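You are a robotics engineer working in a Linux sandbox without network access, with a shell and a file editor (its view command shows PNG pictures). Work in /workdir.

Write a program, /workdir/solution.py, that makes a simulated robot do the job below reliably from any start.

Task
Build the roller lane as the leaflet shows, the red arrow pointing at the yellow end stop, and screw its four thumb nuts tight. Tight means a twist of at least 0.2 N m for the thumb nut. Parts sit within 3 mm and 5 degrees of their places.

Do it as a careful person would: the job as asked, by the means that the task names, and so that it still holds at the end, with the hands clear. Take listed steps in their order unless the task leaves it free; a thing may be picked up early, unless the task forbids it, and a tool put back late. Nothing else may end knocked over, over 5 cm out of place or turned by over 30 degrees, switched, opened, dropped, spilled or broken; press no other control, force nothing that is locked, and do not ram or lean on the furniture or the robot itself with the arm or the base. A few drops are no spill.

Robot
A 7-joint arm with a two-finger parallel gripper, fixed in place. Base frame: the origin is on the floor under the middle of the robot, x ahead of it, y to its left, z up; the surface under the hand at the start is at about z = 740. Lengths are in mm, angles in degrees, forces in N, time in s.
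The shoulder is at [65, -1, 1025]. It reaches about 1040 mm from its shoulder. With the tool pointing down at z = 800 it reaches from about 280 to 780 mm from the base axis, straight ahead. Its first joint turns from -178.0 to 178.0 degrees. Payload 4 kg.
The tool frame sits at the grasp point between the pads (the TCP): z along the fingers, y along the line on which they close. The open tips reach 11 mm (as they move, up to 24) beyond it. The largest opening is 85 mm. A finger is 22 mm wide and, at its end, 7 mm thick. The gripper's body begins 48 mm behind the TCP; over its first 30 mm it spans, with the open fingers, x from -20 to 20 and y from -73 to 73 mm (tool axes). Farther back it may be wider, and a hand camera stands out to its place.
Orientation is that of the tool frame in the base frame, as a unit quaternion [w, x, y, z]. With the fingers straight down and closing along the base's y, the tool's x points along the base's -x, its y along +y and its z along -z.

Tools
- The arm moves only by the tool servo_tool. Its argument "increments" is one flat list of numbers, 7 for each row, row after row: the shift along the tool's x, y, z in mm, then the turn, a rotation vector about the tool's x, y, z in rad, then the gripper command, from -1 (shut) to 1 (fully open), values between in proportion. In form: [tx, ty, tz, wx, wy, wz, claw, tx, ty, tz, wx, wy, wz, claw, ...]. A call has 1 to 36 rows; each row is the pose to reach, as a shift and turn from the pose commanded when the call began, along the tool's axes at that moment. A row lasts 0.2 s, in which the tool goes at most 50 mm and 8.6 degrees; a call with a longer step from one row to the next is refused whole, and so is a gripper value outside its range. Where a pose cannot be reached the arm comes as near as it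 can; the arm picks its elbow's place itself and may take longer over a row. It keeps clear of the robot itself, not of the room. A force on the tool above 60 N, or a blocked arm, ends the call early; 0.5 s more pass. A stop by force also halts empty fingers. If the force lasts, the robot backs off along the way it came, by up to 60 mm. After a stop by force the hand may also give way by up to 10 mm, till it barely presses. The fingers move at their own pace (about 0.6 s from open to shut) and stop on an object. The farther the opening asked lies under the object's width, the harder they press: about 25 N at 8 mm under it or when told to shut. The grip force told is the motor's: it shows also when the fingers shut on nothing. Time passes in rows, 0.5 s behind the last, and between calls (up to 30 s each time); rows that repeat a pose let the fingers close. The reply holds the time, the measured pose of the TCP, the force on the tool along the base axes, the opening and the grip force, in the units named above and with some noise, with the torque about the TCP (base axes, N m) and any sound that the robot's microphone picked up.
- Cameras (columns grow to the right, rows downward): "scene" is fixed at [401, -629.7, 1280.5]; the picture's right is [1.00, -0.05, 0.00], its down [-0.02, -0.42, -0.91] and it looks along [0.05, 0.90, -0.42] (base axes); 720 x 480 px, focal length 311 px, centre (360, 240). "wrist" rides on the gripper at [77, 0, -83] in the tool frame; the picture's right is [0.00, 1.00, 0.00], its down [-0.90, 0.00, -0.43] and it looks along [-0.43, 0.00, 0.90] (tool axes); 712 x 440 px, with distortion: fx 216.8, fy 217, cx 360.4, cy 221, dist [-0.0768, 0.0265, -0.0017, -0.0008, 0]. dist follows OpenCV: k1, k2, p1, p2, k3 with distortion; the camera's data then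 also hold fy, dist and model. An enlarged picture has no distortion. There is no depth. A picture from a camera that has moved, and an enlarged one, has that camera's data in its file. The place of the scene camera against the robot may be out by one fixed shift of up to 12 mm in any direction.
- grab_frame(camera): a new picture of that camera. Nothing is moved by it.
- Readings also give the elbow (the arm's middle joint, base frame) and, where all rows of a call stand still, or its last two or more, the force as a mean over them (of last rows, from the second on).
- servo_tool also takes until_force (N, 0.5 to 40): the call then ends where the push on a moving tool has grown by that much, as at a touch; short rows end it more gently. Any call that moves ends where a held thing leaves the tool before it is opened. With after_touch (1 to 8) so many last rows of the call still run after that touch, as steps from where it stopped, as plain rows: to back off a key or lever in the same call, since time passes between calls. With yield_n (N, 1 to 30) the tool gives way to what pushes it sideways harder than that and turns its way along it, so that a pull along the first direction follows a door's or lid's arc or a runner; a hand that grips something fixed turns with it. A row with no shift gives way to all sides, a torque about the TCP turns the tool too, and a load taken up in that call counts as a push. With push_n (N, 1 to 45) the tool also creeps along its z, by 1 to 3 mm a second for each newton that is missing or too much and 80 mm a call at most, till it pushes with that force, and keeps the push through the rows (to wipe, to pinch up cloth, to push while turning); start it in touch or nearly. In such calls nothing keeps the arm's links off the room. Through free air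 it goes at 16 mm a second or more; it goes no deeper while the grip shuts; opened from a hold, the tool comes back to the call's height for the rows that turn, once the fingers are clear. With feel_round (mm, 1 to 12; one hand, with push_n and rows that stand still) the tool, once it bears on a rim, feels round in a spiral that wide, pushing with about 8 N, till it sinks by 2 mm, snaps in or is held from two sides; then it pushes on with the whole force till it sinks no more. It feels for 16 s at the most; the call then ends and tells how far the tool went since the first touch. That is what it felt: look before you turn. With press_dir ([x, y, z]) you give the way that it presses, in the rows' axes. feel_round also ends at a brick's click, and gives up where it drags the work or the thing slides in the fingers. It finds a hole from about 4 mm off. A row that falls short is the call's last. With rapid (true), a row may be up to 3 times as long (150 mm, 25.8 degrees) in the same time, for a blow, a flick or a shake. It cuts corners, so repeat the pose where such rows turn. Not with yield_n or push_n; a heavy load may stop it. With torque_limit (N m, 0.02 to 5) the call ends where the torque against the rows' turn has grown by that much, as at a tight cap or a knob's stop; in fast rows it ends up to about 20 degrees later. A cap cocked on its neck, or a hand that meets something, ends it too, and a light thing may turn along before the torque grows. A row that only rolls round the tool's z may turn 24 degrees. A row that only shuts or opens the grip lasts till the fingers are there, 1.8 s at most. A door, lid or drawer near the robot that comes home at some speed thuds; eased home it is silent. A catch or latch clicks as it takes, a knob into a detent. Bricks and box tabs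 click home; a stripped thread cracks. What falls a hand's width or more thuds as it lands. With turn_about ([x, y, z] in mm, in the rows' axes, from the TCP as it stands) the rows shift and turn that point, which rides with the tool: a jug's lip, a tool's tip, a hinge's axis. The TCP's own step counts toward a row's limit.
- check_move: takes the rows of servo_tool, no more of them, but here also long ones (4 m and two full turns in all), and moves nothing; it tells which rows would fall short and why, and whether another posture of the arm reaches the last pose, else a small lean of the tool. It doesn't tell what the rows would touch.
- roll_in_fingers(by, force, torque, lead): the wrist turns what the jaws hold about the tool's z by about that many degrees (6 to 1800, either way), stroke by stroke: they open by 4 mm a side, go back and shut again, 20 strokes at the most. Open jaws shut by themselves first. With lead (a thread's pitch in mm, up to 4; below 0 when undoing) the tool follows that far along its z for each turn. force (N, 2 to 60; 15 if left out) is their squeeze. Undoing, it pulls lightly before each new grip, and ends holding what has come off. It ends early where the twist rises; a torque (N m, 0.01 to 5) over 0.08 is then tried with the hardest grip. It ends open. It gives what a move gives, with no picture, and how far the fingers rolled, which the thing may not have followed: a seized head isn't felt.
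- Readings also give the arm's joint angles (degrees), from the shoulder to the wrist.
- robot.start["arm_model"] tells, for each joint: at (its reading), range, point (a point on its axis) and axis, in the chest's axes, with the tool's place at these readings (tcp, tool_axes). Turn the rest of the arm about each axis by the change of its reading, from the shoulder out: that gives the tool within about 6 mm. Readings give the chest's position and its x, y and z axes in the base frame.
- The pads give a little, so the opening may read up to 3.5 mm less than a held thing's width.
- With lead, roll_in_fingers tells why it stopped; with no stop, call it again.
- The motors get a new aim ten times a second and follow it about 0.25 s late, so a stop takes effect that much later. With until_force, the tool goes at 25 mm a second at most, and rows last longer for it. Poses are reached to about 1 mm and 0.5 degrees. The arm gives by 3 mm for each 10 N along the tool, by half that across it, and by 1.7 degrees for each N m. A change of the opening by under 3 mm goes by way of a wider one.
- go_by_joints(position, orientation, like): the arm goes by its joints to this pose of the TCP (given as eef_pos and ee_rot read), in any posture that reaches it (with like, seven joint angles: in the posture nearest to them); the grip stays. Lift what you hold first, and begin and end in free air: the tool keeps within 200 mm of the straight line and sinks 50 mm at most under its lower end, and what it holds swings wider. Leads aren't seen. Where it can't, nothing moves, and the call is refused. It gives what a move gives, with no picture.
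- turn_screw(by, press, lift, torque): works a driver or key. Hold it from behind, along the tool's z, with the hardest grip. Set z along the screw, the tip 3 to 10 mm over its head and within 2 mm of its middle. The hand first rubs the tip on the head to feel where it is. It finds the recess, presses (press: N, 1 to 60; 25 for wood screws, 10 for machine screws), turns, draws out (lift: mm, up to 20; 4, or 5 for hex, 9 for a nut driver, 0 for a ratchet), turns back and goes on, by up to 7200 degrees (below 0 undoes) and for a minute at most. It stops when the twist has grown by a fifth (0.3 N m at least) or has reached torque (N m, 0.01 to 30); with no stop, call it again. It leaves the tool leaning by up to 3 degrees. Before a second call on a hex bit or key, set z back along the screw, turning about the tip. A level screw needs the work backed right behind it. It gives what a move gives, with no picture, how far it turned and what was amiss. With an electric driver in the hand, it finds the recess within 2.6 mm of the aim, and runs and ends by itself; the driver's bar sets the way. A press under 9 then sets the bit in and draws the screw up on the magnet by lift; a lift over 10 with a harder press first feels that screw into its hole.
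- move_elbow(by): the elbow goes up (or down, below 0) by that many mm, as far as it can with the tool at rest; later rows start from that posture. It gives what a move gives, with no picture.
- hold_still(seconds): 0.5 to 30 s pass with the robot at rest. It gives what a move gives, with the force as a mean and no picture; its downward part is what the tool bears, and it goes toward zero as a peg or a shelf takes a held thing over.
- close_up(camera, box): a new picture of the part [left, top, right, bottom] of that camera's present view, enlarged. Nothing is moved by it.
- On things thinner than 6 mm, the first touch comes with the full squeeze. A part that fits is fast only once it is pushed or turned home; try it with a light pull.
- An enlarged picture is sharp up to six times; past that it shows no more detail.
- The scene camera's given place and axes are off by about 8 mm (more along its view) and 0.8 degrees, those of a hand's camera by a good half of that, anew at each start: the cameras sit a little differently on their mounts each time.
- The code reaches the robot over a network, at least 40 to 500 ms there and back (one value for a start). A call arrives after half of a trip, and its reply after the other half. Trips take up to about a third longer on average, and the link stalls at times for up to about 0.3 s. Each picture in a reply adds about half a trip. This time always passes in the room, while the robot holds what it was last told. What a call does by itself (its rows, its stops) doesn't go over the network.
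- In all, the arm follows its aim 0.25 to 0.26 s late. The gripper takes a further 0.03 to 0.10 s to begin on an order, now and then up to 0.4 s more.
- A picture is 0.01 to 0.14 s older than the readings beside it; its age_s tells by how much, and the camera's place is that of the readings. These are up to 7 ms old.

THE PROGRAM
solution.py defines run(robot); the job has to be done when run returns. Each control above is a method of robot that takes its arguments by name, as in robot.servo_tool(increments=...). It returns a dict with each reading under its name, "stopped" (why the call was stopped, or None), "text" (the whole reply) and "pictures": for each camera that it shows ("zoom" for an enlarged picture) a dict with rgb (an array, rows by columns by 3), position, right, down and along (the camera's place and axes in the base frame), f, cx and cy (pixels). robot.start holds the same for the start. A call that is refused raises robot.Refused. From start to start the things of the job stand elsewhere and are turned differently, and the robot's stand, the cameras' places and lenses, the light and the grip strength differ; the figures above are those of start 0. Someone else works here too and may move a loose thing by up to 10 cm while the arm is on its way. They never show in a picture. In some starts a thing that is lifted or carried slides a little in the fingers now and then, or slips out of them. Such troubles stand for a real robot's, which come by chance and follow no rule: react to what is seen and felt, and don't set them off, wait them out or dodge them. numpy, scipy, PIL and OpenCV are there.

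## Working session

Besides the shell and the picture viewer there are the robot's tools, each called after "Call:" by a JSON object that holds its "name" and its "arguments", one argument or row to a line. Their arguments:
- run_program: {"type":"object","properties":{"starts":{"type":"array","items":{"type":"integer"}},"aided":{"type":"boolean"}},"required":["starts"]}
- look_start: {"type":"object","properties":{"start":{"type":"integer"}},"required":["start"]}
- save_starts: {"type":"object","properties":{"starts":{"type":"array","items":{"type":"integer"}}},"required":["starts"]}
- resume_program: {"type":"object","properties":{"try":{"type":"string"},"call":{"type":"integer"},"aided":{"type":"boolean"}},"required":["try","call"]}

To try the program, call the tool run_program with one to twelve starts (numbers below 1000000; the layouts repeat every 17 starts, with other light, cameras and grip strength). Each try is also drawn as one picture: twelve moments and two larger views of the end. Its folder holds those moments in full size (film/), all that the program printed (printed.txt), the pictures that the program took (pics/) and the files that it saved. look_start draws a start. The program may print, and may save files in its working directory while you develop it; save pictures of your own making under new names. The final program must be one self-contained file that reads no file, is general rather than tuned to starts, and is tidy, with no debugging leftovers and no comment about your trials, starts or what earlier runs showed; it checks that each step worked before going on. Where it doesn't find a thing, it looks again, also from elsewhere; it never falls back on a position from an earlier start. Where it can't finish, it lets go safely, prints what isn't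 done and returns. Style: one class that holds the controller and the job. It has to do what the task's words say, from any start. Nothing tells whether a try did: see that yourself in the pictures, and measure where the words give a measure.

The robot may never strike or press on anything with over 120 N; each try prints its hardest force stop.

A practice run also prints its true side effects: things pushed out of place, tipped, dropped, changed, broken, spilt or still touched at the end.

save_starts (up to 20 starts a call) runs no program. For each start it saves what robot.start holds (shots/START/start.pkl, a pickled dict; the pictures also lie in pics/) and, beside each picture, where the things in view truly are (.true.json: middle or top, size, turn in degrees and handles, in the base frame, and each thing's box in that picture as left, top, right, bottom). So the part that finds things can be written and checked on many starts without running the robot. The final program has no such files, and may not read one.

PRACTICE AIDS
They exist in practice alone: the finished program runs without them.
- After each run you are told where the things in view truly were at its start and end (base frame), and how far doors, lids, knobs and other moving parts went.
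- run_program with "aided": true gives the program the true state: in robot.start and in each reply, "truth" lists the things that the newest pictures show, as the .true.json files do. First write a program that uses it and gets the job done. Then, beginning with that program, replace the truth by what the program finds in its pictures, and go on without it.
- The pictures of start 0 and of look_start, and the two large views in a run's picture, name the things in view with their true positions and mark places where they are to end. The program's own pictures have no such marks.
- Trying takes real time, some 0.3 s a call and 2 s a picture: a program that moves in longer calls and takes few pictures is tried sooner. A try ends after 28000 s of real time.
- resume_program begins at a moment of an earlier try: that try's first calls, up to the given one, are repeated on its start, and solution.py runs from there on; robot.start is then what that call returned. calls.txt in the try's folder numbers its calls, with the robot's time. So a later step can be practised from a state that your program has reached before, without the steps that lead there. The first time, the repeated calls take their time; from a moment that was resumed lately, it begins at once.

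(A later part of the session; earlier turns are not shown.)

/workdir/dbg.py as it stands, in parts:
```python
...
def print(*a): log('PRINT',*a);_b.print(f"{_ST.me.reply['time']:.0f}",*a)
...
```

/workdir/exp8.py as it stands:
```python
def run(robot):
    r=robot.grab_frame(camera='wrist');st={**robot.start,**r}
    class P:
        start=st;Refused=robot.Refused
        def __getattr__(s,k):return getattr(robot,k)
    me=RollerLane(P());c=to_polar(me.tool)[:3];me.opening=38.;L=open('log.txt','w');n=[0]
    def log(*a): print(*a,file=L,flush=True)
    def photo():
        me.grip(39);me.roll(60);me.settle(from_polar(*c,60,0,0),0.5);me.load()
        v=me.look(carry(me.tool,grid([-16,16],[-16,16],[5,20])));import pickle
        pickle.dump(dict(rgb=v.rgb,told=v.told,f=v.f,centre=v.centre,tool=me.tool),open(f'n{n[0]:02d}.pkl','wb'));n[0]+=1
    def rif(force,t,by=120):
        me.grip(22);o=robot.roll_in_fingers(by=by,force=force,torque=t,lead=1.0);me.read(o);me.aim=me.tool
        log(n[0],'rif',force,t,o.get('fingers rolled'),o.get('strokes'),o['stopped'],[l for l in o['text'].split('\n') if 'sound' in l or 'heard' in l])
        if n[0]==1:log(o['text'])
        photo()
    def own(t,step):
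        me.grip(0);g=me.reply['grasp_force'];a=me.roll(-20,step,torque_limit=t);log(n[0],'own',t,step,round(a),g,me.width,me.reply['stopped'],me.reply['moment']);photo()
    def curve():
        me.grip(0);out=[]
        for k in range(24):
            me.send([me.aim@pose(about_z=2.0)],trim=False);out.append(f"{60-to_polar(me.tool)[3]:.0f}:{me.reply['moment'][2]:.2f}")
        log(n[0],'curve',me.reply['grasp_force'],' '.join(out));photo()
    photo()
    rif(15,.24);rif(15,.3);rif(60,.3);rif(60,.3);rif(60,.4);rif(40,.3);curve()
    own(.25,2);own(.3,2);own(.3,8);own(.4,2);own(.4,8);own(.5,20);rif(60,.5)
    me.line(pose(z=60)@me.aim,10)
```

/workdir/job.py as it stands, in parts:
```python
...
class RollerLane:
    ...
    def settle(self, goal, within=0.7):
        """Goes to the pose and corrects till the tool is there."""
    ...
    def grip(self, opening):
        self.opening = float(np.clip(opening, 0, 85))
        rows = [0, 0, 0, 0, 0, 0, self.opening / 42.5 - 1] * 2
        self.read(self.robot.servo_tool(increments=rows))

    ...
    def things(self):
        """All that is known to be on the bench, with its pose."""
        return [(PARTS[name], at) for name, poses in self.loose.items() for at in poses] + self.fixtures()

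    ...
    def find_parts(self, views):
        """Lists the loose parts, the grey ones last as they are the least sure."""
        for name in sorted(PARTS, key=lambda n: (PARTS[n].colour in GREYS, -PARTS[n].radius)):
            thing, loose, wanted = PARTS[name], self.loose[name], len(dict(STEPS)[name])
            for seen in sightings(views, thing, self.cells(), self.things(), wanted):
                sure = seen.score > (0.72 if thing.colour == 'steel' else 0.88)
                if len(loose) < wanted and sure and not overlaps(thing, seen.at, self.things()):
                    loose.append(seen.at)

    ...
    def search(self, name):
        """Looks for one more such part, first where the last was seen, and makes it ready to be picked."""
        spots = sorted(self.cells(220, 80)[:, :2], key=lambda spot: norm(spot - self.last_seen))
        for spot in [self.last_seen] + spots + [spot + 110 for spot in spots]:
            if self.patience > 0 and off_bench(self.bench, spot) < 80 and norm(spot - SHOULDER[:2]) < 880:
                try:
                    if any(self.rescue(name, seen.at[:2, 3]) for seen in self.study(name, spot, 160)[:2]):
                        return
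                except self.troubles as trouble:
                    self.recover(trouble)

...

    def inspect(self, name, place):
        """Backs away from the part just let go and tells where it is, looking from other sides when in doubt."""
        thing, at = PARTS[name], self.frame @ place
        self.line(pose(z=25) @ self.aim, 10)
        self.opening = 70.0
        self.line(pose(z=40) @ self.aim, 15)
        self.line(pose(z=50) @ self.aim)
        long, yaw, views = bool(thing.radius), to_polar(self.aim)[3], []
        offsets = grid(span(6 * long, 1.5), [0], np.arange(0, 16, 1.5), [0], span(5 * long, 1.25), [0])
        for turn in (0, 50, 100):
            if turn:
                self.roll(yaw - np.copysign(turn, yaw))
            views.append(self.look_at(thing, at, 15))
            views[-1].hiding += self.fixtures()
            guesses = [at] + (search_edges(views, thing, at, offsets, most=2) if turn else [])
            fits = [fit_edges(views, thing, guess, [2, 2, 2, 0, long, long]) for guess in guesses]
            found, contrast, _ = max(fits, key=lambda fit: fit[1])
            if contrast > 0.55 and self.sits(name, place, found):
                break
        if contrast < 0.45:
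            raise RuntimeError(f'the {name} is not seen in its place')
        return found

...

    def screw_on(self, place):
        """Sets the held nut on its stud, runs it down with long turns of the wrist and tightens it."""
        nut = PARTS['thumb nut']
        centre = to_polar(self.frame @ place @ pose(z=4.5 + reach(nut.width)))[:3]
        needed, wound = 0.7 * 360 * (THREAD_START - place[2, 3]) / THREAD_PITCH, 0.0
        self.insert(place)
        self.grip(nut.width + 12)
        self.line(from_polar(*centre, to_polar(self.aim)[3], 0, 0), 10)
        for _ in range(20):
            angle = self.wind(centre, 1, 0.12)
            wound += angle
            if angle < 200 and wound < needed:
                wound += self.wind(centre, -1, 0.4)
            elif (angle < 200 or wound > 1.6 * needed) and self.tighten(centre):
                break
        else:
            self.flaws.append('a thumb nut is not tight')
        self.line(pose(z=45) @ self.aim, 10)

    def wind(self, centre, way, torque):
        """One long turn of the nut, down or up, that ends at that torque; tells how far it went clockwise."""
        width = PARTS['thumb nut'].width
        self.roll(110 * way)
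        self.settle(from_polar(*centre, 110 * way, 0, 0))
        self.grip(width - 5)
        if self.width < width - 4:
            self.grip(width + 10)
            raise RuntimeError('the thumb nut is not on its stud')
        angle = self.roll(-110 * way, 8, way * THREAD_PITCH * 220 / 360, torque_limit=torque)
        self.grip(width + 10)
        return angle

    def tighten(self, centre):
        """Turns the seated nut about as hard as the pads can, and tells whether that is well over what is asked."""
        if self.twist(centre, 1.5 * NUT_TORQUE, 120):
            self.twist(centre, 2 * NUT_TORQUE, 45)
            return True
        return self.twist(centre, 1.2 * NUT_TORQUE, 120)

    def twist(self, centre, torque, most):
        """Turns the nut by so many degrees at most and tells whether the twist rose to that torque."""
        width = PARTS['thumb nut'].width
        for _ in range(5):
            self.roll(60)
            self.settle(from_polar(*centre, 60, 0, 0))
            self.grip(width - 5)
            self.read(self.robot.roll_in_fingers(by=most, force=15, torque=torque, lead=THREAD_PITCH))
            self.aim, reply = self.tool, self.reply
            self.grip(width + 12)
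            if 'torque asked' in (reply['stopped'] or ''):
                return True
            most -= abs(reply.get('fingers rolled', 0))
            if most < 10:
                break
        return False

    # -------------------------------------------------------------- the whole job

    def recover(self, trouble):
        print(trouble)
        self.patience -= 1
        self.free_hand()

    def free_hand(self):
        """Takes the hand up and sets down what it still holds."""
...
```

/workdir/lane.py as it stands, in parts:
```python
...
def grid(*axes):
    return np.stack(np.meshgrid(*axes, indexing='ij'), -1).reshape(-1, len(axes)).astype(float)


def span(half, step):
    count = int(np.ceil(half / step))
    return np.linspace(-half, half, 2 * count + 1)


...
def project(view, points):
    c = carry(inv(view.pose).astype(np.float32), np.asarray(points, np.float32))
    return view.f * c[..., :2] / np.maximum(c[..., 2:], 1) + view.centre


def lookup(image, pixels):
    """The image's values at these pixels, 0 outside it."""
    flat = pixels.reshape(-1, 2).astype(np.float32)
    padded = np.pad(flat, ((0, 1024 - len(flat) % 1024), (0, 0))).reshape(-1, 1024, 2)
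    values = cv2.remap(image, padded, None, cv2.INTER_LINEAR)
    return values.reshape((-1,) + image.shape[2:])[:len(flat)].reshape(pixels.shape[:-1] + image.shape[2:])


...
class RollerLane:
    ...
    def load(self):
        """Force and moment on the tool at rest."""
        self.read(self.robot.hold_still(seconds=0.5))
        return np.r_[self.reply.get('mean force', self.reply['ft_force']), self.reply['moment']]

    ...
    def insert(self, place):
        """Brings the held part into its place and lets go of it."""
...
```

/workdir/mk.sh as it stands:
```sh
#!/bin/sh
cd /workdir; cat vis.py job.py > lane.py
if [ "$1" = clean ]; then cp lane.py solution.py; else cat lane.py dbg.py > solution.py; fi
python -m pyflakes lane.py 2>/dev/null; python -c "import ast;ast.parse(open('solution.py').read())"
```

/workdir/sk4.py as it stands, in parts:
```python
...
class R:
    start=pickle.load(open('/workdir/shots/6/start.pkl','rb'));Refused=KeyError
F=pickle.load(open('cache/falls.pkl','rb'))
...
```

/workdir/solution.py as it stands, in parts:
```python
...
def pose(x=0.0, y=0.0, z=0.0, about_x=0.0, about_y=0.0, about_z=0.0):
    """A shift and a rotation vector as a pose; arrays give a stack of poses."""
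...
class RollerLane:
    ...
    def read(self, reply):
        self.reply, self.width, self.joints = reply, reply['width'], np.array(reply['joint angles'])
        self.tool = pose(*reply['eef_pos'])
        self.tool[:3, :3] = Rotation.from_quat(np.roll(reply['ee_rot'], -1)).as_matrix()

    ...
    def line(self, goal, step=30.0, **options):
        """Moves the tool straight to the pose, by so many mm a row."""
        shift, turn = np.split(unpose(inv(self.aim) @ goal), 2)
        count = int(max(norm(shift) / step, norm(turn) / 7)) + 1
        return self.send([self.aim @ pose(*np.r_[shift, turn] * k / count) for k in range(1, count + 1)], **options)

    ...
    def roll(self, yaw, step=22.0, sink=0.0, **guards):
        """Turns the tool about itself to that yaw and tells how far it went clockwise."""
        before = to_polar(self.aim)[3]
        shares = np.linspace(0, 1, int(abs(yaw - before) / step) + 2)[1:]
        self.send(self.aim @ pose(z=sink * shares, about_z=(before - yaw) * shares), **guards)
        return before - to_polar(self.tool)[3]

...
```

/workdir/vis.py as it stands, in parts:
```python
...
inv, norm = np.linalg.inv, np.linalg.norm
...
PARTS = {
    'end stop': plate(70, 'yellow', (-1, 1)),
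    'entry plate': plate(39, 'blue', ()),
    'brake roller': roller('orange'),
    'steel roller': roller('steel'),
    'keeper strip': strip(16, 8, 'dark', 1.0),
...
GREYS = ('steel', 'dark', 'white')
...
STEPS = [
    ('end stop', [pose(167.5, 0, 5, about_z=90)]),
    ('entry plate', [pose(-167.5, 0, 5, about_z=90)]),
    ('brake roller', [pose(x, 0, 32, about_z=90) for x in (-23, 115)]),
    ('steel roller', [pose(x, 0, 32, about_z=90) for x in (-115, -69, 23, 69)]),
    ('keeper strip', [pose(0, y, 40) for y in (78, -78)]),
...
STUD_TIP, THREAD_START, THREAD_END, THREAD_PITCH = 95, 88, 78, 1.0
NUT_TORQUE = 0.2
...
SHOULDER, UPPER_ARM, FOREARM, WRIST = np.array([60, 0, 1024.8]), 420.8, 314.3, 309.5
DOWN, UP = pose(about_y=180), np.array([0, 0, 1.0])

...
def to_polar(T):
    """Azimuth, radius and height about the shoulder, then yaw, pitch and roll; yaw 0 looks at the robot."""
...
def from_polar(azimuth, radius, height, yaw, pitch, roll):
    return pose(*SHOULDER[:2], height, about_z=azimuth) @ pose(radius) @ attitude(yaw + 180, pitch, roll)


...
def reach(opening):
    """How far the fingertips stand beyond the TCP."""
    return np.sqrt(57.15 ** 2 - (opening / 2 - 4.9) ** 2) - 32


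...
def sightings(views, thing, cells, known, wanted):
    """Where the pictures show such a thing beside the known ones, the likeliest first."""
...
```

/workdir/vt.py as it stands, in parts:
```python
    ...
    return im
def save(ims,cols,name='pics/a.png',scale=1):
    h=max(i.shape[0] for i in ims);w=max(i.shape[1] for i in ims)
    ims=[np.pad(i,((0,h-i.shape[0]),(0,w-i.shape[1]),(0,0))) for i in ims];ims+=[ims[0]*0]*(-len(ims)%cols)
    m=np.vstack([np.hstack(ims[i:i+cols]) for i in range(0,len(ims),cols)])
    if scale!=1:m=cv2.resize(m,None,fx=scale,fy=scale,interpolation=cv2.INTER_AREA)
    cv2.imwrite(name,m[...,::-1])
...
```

```bash
cd /workdir; cut -c1-420 runs/028_start160/log.txt; python - <<'E'
import pickle,glob,cv2,numpy as np,sys
sys.path.insert(0,'/workdir')
from lane import *
ims=[]
for f in sorted(glob.glob('runs/028_start160/n*.pkl')):
    d=pickle.load(open(f,'rb'));v=Record(pose=d['told'],f=d['f'],centre=d['centre'])
    g=grid(span(18,.15),span(18,.15),[838]);g[:,:2]+=(350.3,529.4)
    im=lookup(d['rgb'],project(v,g)).reshape(241,241,3).copy();cv2.putText(im,f[-6:-4],(3,20),0,.7,(255,255,0),2);ims.append(im)
while len(ims)%5:ims.append(ims[0]*0)
cv2.imwrite('pics/a.png',np.vstack([np.hstack(ims[i:i+5]) for i in range(0,len(ims),5)])[...,::-1])
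E
```

```text
1 rif 15 0.24 17.0 2 the twist at the wrist rose to the torque asked for []
time: 1084.5
eef_pos: [349.9, 530.2, 851.0]
ee_rot: [-0.001, 0.664, 0.748, 0.0]
ft_force: [-1.6, -0.8, 0.2]
mean force: [0.17, 0.02, -0.05]
moment: [0.0, -0.02, 0.01]
width: 40.3
grasp_force: 0.1
joint angles: [35.2, 69.7, -75.0, 64.5, 65.1, 85.8, 0.7]
elbow: [385.6, 215.3, 1177.3]
chest position: [-0.1, -0.3, 1024.7]
chest axes: [[1.0, 0.0, 0.0], [0.0, 1.0, 0.0], [0.0, 0.0, 1.0]]
fingers rolled: 17.0
strokes: 2
stopped: the twist at the wrist rose to the torque asked for
2 rif 15 0.3 120.0 2 None []
3 rif 60 0.3 120.0 5 None []
4 rif 60 0.3 120.0 5 None []
5 rif 60 0.4 120.0 3 None []
6 rif 40 0.3 120.0 3 None []
7 curve 19.8 2:0.06 4:0.14 5:0.12 7:0.16 10:0.19 11:0.17 14:0.24 15:0.14 18:0.15 20:0.17 21:0.15 23:0.17 25:0.14 28:0.03 30:0.14 32:0.05 34:0.06 35:0.13 37:0.16 39:0.27 41:0.23 43:0.17 45:0.24 47:0.20
8 own 0.25 2 10 20.0 25.8 stopped in row 6: the torque grew by the amount asked; the commanded pose is now the measured one [-0.05, 0.04, -0.17]
9 own 0.3 2 11 19.7 25.7 stopped in row 7: the torque grew by the amount asked; the commanded pose is now the measured one [-0.06, -0.06, -0.12]
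10 own 0.3 8 80 19.8 26.9 None [-0.09, -0.08, 0.19]
11 own 0.4 2 80 19.5 26.7 None [0.06, 0.02, 0.19]
12 own 0.4 8 79 19.5 26.8 None [0.13, 0.07, 0.11]
13 own 0.5 20 80 19.5 26.9 None [0.02, 0.06, 0.06]
14 rif 60 0.5 120.0 2 None []
```

View /workdir/pics/a.png

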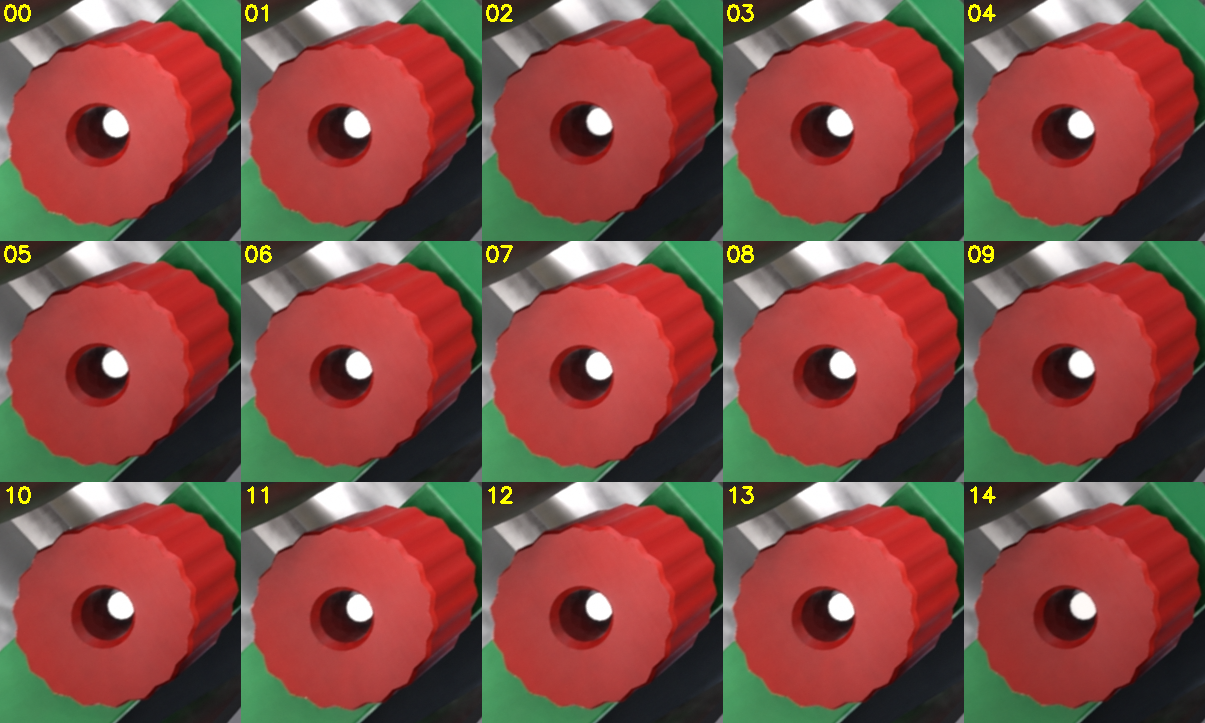

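```bash
cd /workdir; cat > nutph.py <<'E'
import pickle,glob,cv2,numpy as np,sys
from lane import *
from scipy.ndimage import gaussian_filter1d as gf
def phase(d):
    v=Record(pose=d['told'],f=d['f'],centre=d['centre']);rgb=d['rgb'].astype(np.float32)
    c=d['tool'][:2,3].copy();g=grid(span(20,.1),span(20,.1),[838]);g[:,:2]+=c
    im=lookup(rgb,project(v,g)).reshape(401,401,3)
    red=(im[...,0]-im[...,1:].max(2)>25).astype(np.float32)
    eye=d['told'][:2,3]-c;a0=np.arctan2(eye[1],eye[0])+np.pi
    a=a0+np.radians(np.arange(-80,80,.5));r=np.arange(80,190,.25);m=np.array([200.,200.])
    for _ in range(4):
        P=m+r[None,:,None]*np.stack([np.cos(a),np.sin(a)],1)[:,None]
        R=80+.25*lookup(cv2.GaussianBlur(red,(0,0),1),P[...,::-1]).sum(1)
        A=np.c_[np.ones_like(a),np.cos(a),np.sin(a),np.cos(18*a),np.sin(18*a)];x=np.linalg.lstsq(A,R,rcond=None)[0];m+=x[1:3]
    return np.degrees(np.arctan2(x[4],x[3]))/18,np.hypot(*x[3:])/10,x[0]/10
for r in sys.argv[1:]:
    P=[phase(pickle.load(open(f,'rb'))) for f in sorted(glob.glob(f'runs/{r}/n*.pkl'))]
    p=np.array(P);st=(-np.diff(p[:,0])+3)%20-3
    print(r,'steps',st.round(1).tolist(),'amp',p[:,1].mean().round(2),'R',p[:,2].mean().round(2))
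E
python nutph.py 028_start160 015_start116; cat runs/015_start116/log.txt | cut -c1-70
```

```text
028_start160 steps [4.3, 7.3, 1.6, 1.6, 0.6, 0.9, 2.7, -0.2, 0.1, 0.3, 1.5, 0.3, 0.2, 0.5] amp 0.26 R 13.73
015_start116 steps [10.2, -0.2, 0.1, 8.4, 1.4, 0.5, 1.3, 0.9, 0.1, 0.9, -0.0, 0.7] amp 0.28 R 13.9
1 0.3 11.0 2 the twist at the wrist rose to the torque asked for []
2 0.3 0.0 0 the jaws are shut, and hold nothing []
3 0.3 0.0 0 the grip shut on nothing []
4 0.4 29.0 2 the twist at the wrist rose to the torque asked for []
5 0.4 1.0 2 the twist at the wrist rose to the torque asked for []
6 0.5 22.0 2 the twist at the wrist rose to the torque asked for []
7 0.5 120.0 2 None []
8 0.6 120.0 2 None []
9 0.6 0.0 0 the grip shut on nothing []
10 0.8 120.0 2 None []
11 1.0 0.0 0 the jaws are shut, and hold nothing []
12 1.5 120.0 2 None []
```

```bash
cd /workdir; python - <<'E'
s=open('exp8.py').read()
a=s.index("    rif(15,.24)");b=s.index("    me.line(pose(z=60)")
s=s[:a]+"""    for k in range(6):own(.4,2)
    own(.4,1);own(.4,1);own(.25,2);own(.25,2);own(.3,2);rif(15,.24)
"""+s[b:]
s=s.replace("me.roll(-20,step","me.roll(60-34*step,step").replace("if n[0]==1:log(o['text'])","pass")
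open('exp9.py','w').write(s)
E
./mk.sh clean; cat exp9.py >> solution.py
```

```text
(no output)
```

Call:
{"name": "resume_program", "arguments": {
  "try": "027_start160",
  "call": 551,
  "aided": true
}}

```text
start 160: the program ran to its end; ended at 1296 s after 107 calls; force stops 0; side effects: none; picture: runs/029_start160/film.png
truly, at the start (base frame, mm): lane frame middle [391.0, 371.0, 787.0], turned -47.0 degrees; steel roller middle [625.0, 179.0, 760.0], turned 50.0 degrees; steel roller middle [529.0, 64.0, 760.0], turned 50.0 degrees; brake roller middle [561.0, 102.0, 760.0], turned 50.0 degrees; steel roller middle [689.0, 256.0, 760.0], turned 50.0 degrees; steel roller middle [593.0, 141.0, 760.0], turned 50.0 degrees; brake roller middle [657.0, 218.0, 760.0], turned 50.0 degrees; end stop middle [51.0, 741.0, 775.0], turned -67.0 degrees; entry plate middle [783.0, 65.0, 759.0], turned 59.0 degrees; spacer middle [164.0, 413.0, 751.0], turned -130.0 degrees; spacer middle [129.0, 437.0, 751.0], turned 132.0 degrees; keeper strip middle [213.0, 581.0, 756.0], turned 45.0 degrees; guide rail middle [142.0, 652.0, 758.0], turned 45.0 degrees; spacer middle [90.0, 453.0, 751.0], turned 47.0 degrees; spacer middle [343.0, 592.0, 751.0], turned 31.0 degrees; keeper strip middle [179.0, 615.0, 756.0], turned 45.0 degrees
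truly, at the end (base frame, mm): lane frame middle [391.0, 372.0, 787.0], turned -47.0 degrees; steel roller middle [440.0, 323.0, 772.0], turned 133.0 degrees; steel roller middle [313.0, 456.0, 772.0], turned 133.0 degrees; brake roller middle [375.0, 389.0, 772.0], turned 133.0 degrees; steel roller middle [344.0, 423.0, 772.0], turned 133.0 degrees; steel roller middle [407.0, 356.0, 772.0], turned 133.0 degrees; brake roller middle [471.0, 289.0, 772.0], turned 133.0 degrees; end stop middle [506.0, 250.0, 780.0], turned -47.0 degrees; entry plate middle [277.0, 495.0, 764.0], turned 133.0 degrees; spacer middle [350.0, 530.0, 799.0], turned -57.0 degrees; spacer middle [237.0, 422.0, 799.0], turned 115.0 degrees; keeper strip middle [447.0, 425.0, 784.0], turned 133.0 degrees; guide rail middle [448.0, 425.0, 816.0], turned 133.0 degrees; keeper strip middle [334.0, 319.0, 784.0], turned 133.0 degrees; guide rail middle [334.0, 319.0, 816.0], turned 133.0 degrees; thumb nut middle [350.0, 529.0, 830.0], turned 93.0 degrees
```

```bash
cd /workdir; cut -c1-60 runs/029_start160/log.txt; python nutph.py 029_start160
```

```text
1 own 0.4 2 68 19.9 26.3 None [-0.01, -0.07, 0.26]
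2 own 0.4 2 68 20.2 26.6 None [0.1, 0.02, 0.22]
3 own 0.4 2 68 19.4 26.2 None [0.08, 0.03, 0.22]
4 own 0.4 2 68 19.8 25.7 None [0.01, 0.07, 0.15]
5 own 0.4 2 68 20.0 26.2 None [0.03, -0.01, 0.18]
6 own 0.4 2 68 19.7 26.5 None [-0.06, -0.12, 0.08]
7 own 0.4 1 34 19.4 26.9 None [-0.02, 0.15, 0.06]
8 own 0.4 1 34 19.9 26.8 None [-0.07, 0.05, 0.07]
9 own 0.25 2 15 19.8 26.3 stopped in row 9: the torque grew 
10 own 0.25 2 14 20.0 25.8 stopped in row 8: the torque grew
11 own 0.3 2 15 19.8 26.1 stopped in row 9: the torque grew 
12 rif 15 0.24 2.0 2 the twist at the wrist rose to the torq
029_start160 steps [13.6, 1.7, 1.4, 1.5, 1.2, 1.1, 1.2, 1.0, 0.3, -0.1, 0.3, -0.1] amp 0.26 R 13.77
```

```bash
cd /workdir; python - <<'E'
j=open('job.py').read()
def rep(s,a,b,n=1):
    assert s.count(a)==n,(a,s.count(a));return s.replace(a,b)
a=j.index('    def screw_on(self, place):');b=j.index('    # -------------------------------------------------------------- the whole job')
j=j[:a]+'''    def screw_on(self, place):
        """Sets the held nut on its stud, runs it down with long turns of the wrist and tightens it.

        A nut that stops too soon is turned back and run down again.
        """
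        nut = PARTS['thumb nut']
        centre = to_polar(self.frame @ place @ pose(z=4.5 + reach(nut.width)))[:3]
        thread, wound = 360 * (THREAD_START - place[2, 3]) / THREAD_PITCH, 0.0
        self.insert(place)
        self.grip(nut.width + 12)
        self.line(from_polar(*centre, to_polar(self.aim)[3], 0, 0), 10)
        for _ in range(20):
            angle = self.wind(centre, 220, 0.12)
            wound += angle
            if angle < 200 and wound < 0.7 * thread:
                wound += self.wind(centre, -220, 0.4)
            elif (angle < 200 or wound > 1.1 * thread) and self.tighten(centre):
                break
        else:
            self.flaws.append('a thumb nut is not tight')
        self.line(pose(z=45) @ self.aim, 10)

    def wind(self, centre, angle, torque, hard=False):
        """Turns the nut clockwise by that angle, or till the twist reaches that torque; tells how far it went."""
        width = PARTS['thumb nut'].width
        self.roll(angle / 2)
        self.settle(from_polar(*centre, angle / 2, 0, 0))
        self.grip(0 if hard else width - 5)
        if self.width < width - 4:
            self.grip(width + 10)
            raise RuntimeError('the thumb nut is not on its stud')
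        angle = self.roll(-angle / 2, 2 if hard else 8, THREAD_PITCH * angle / 360, torque_limit=torque)
        self.grip(width + 10)
        return angle

    def tighten(self, centre):
        """Turns the seated nut slowly with the full grip, and tells whether the twist twice rose over what is asked.

        Where the pads slip before the higher torque, each stroke still takes the nut a little further.
        """
        for torque in (2 * NUT_TORQUE, 1.25 * NUT_TORQUE):
            stops = 0
            for _ in range(5):
                stops += self.wind(centre, 66, torque, hard=True) < 60
                if stops == 2:
                    print(f'a thumb nut is tight: the twist rose to {torque:.2f} N m')
                    return True
        return False

'''+j[b:]
j=rep(j,'''        for name in sorted(PARTS, key=lambda n: (PARTS[n].colour in GREYS, -PARTS[n].radius)):
            thing, loose, wanted = PARTS[name], self.loose[name], len(dict(STEPS)[name])
            for seen in sightings(views, thing, self.cells(), self.things(), wanted):''','''        cells = self.cells()
        cells = cells[norm(cells[:, :2] - SHOULDER[:2], axis=1) < WORK_RADIUS]
        for name in sorted(PARTS, key=lambda n: (PARTS[n].colour in GREYS, -PARTS[n].radius)):
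            thing, loose, wanted = PARTS[name], self.loose[name], len(dict(STEPS)[name])
            for seen in sightings(views, thing, cells, self.things(), wanted):''')
j=rep(j,"norm(spot - SHOULDER[:2]) < 880:","norm(spot - SHOULDER[:2]) < WORK_RADIUS:")
open('job.py','w').write(j)
v=open('vis.py').read()
v=rep(v,"DOWN, UP = pose(about_y=180)","WORK_RADIUS = 900\nDOWN, UP = pose(about_y=180)")
open('vis.py','w').write(v)
d=open('dbg.py').read()
a=d.index('    def twist(');b=d.index('    def inspect(')
open('dbg.py','w').write(d[:a]+d[b:])
E
./mk.sh clean; python lint.py; cp job.py job_v7.py; cp vis.py vis_v7.py
python - <<'E'
import glob,json,numpy as np
m=[]
for f in glob.glob('/workdir/shots/*/pics/*.true.json')+glob.glob('/workdir/shots/*/*.true.json'):
    t=json.load(open(f));t=t['things'] if isinstance(t,dict) else t
    m+=[(round(float(np.hypot(x['centre'][0]-60,x['centre'][1]))),x['name']) for x in t if 'centre' in x]
print(sorted(set(m))[-12:])
E
```

```text
[]
[(760, 'steel roller'), (763, 'brake roller'), (772, 'steel roller'), (777, 'entry plate'), (785, 'entry plate'), (805, 'steel roller'), (811, 'entry plate'), (820, 'entry plate'), (820, 'steel roller'), (823, 'entry plate'), (831, 'steel roller'), (836, 'entry plate')]
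```

```bash
cd /workdir; python - <<'E'
j=open('job.py').read()
def rep(s,a,b,n=1):
    assert s.count(a)==n,(a,s.count(a));return s.replace(a,b)
j=rep(j,"thread, wound = 360 * (THREAD_START - place[2, 3]) / THREAD_PITCH, 0.0","thread, wound, rounds, tight = 360 * (THREAD_START - place[2, 3]) / THREAD_PITCH, 0.0, 0, False")
j=rep(j,'''            elif (angle < 200 or wound > 1.1 * thread) and self.tighten(centre):
                break
        else:
            self.flaws''','''            elif angle < 200 or wound > 1.1 * thread:
                rounds, tight = rounds + 1, self.tighten(centre)
                if tight or rounds == 3:
                    break
        if not tight:
            self.flaws''')
open('job.py','w').write(j)
E
./mk.sh clean; python lint.py; cp job.py job_v7.py; cp solution.py final_v7.py; grep -n "open(\|pickle\|truth\|log(" solution.py; sed -n '/def screw_on/,/def wind/p' solution.py; python -c "import solution"
```

```text
[]
407:    return np.log(view.rgb.astype(np.float32) + 8)
    def screw_on(self, place):
        """Sets the held nut on its stud, runs it down with long turns of the wrist and tightens it.

        A nut that stops too soon is turned back and run down again.
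        """
        nut = PARTS['thumb nut']
        centre = to_polar(self.frame @ place @ pose(z=4.5 + reach(nut.width)))[:3]
        thread, wound, rounds, tight = 360 * (THREAD_START - place[2, 3]) / THREAD_PITCH, 0.0, 0, False
        self.insert(place)
        self.grip(nut.width + 12)
        self.line(from_polar(*centre, to_polar(self.aim)[3], 0, 0), 10)
        for _ in range(20):
            angle = self.wind(centre, 220, 0.12)
            wound += angle
            if angle < 200 and wound < 0.7 * thread:
                wound += self.wind(centre, -220, 0.4)
            elif angle < 200 or wound > 1.1 * thread:
                rounds, tight = rounds + 1, self.tighten(centre)
                if tight or rounds == 3:
                    break
        if not tight:
            self.flaws.append('a thumb nut is not tight')
        self.line(pose(z=45) @ self.aim, 10)

    def wind(self, centre, angle, torque, hard=False):
```

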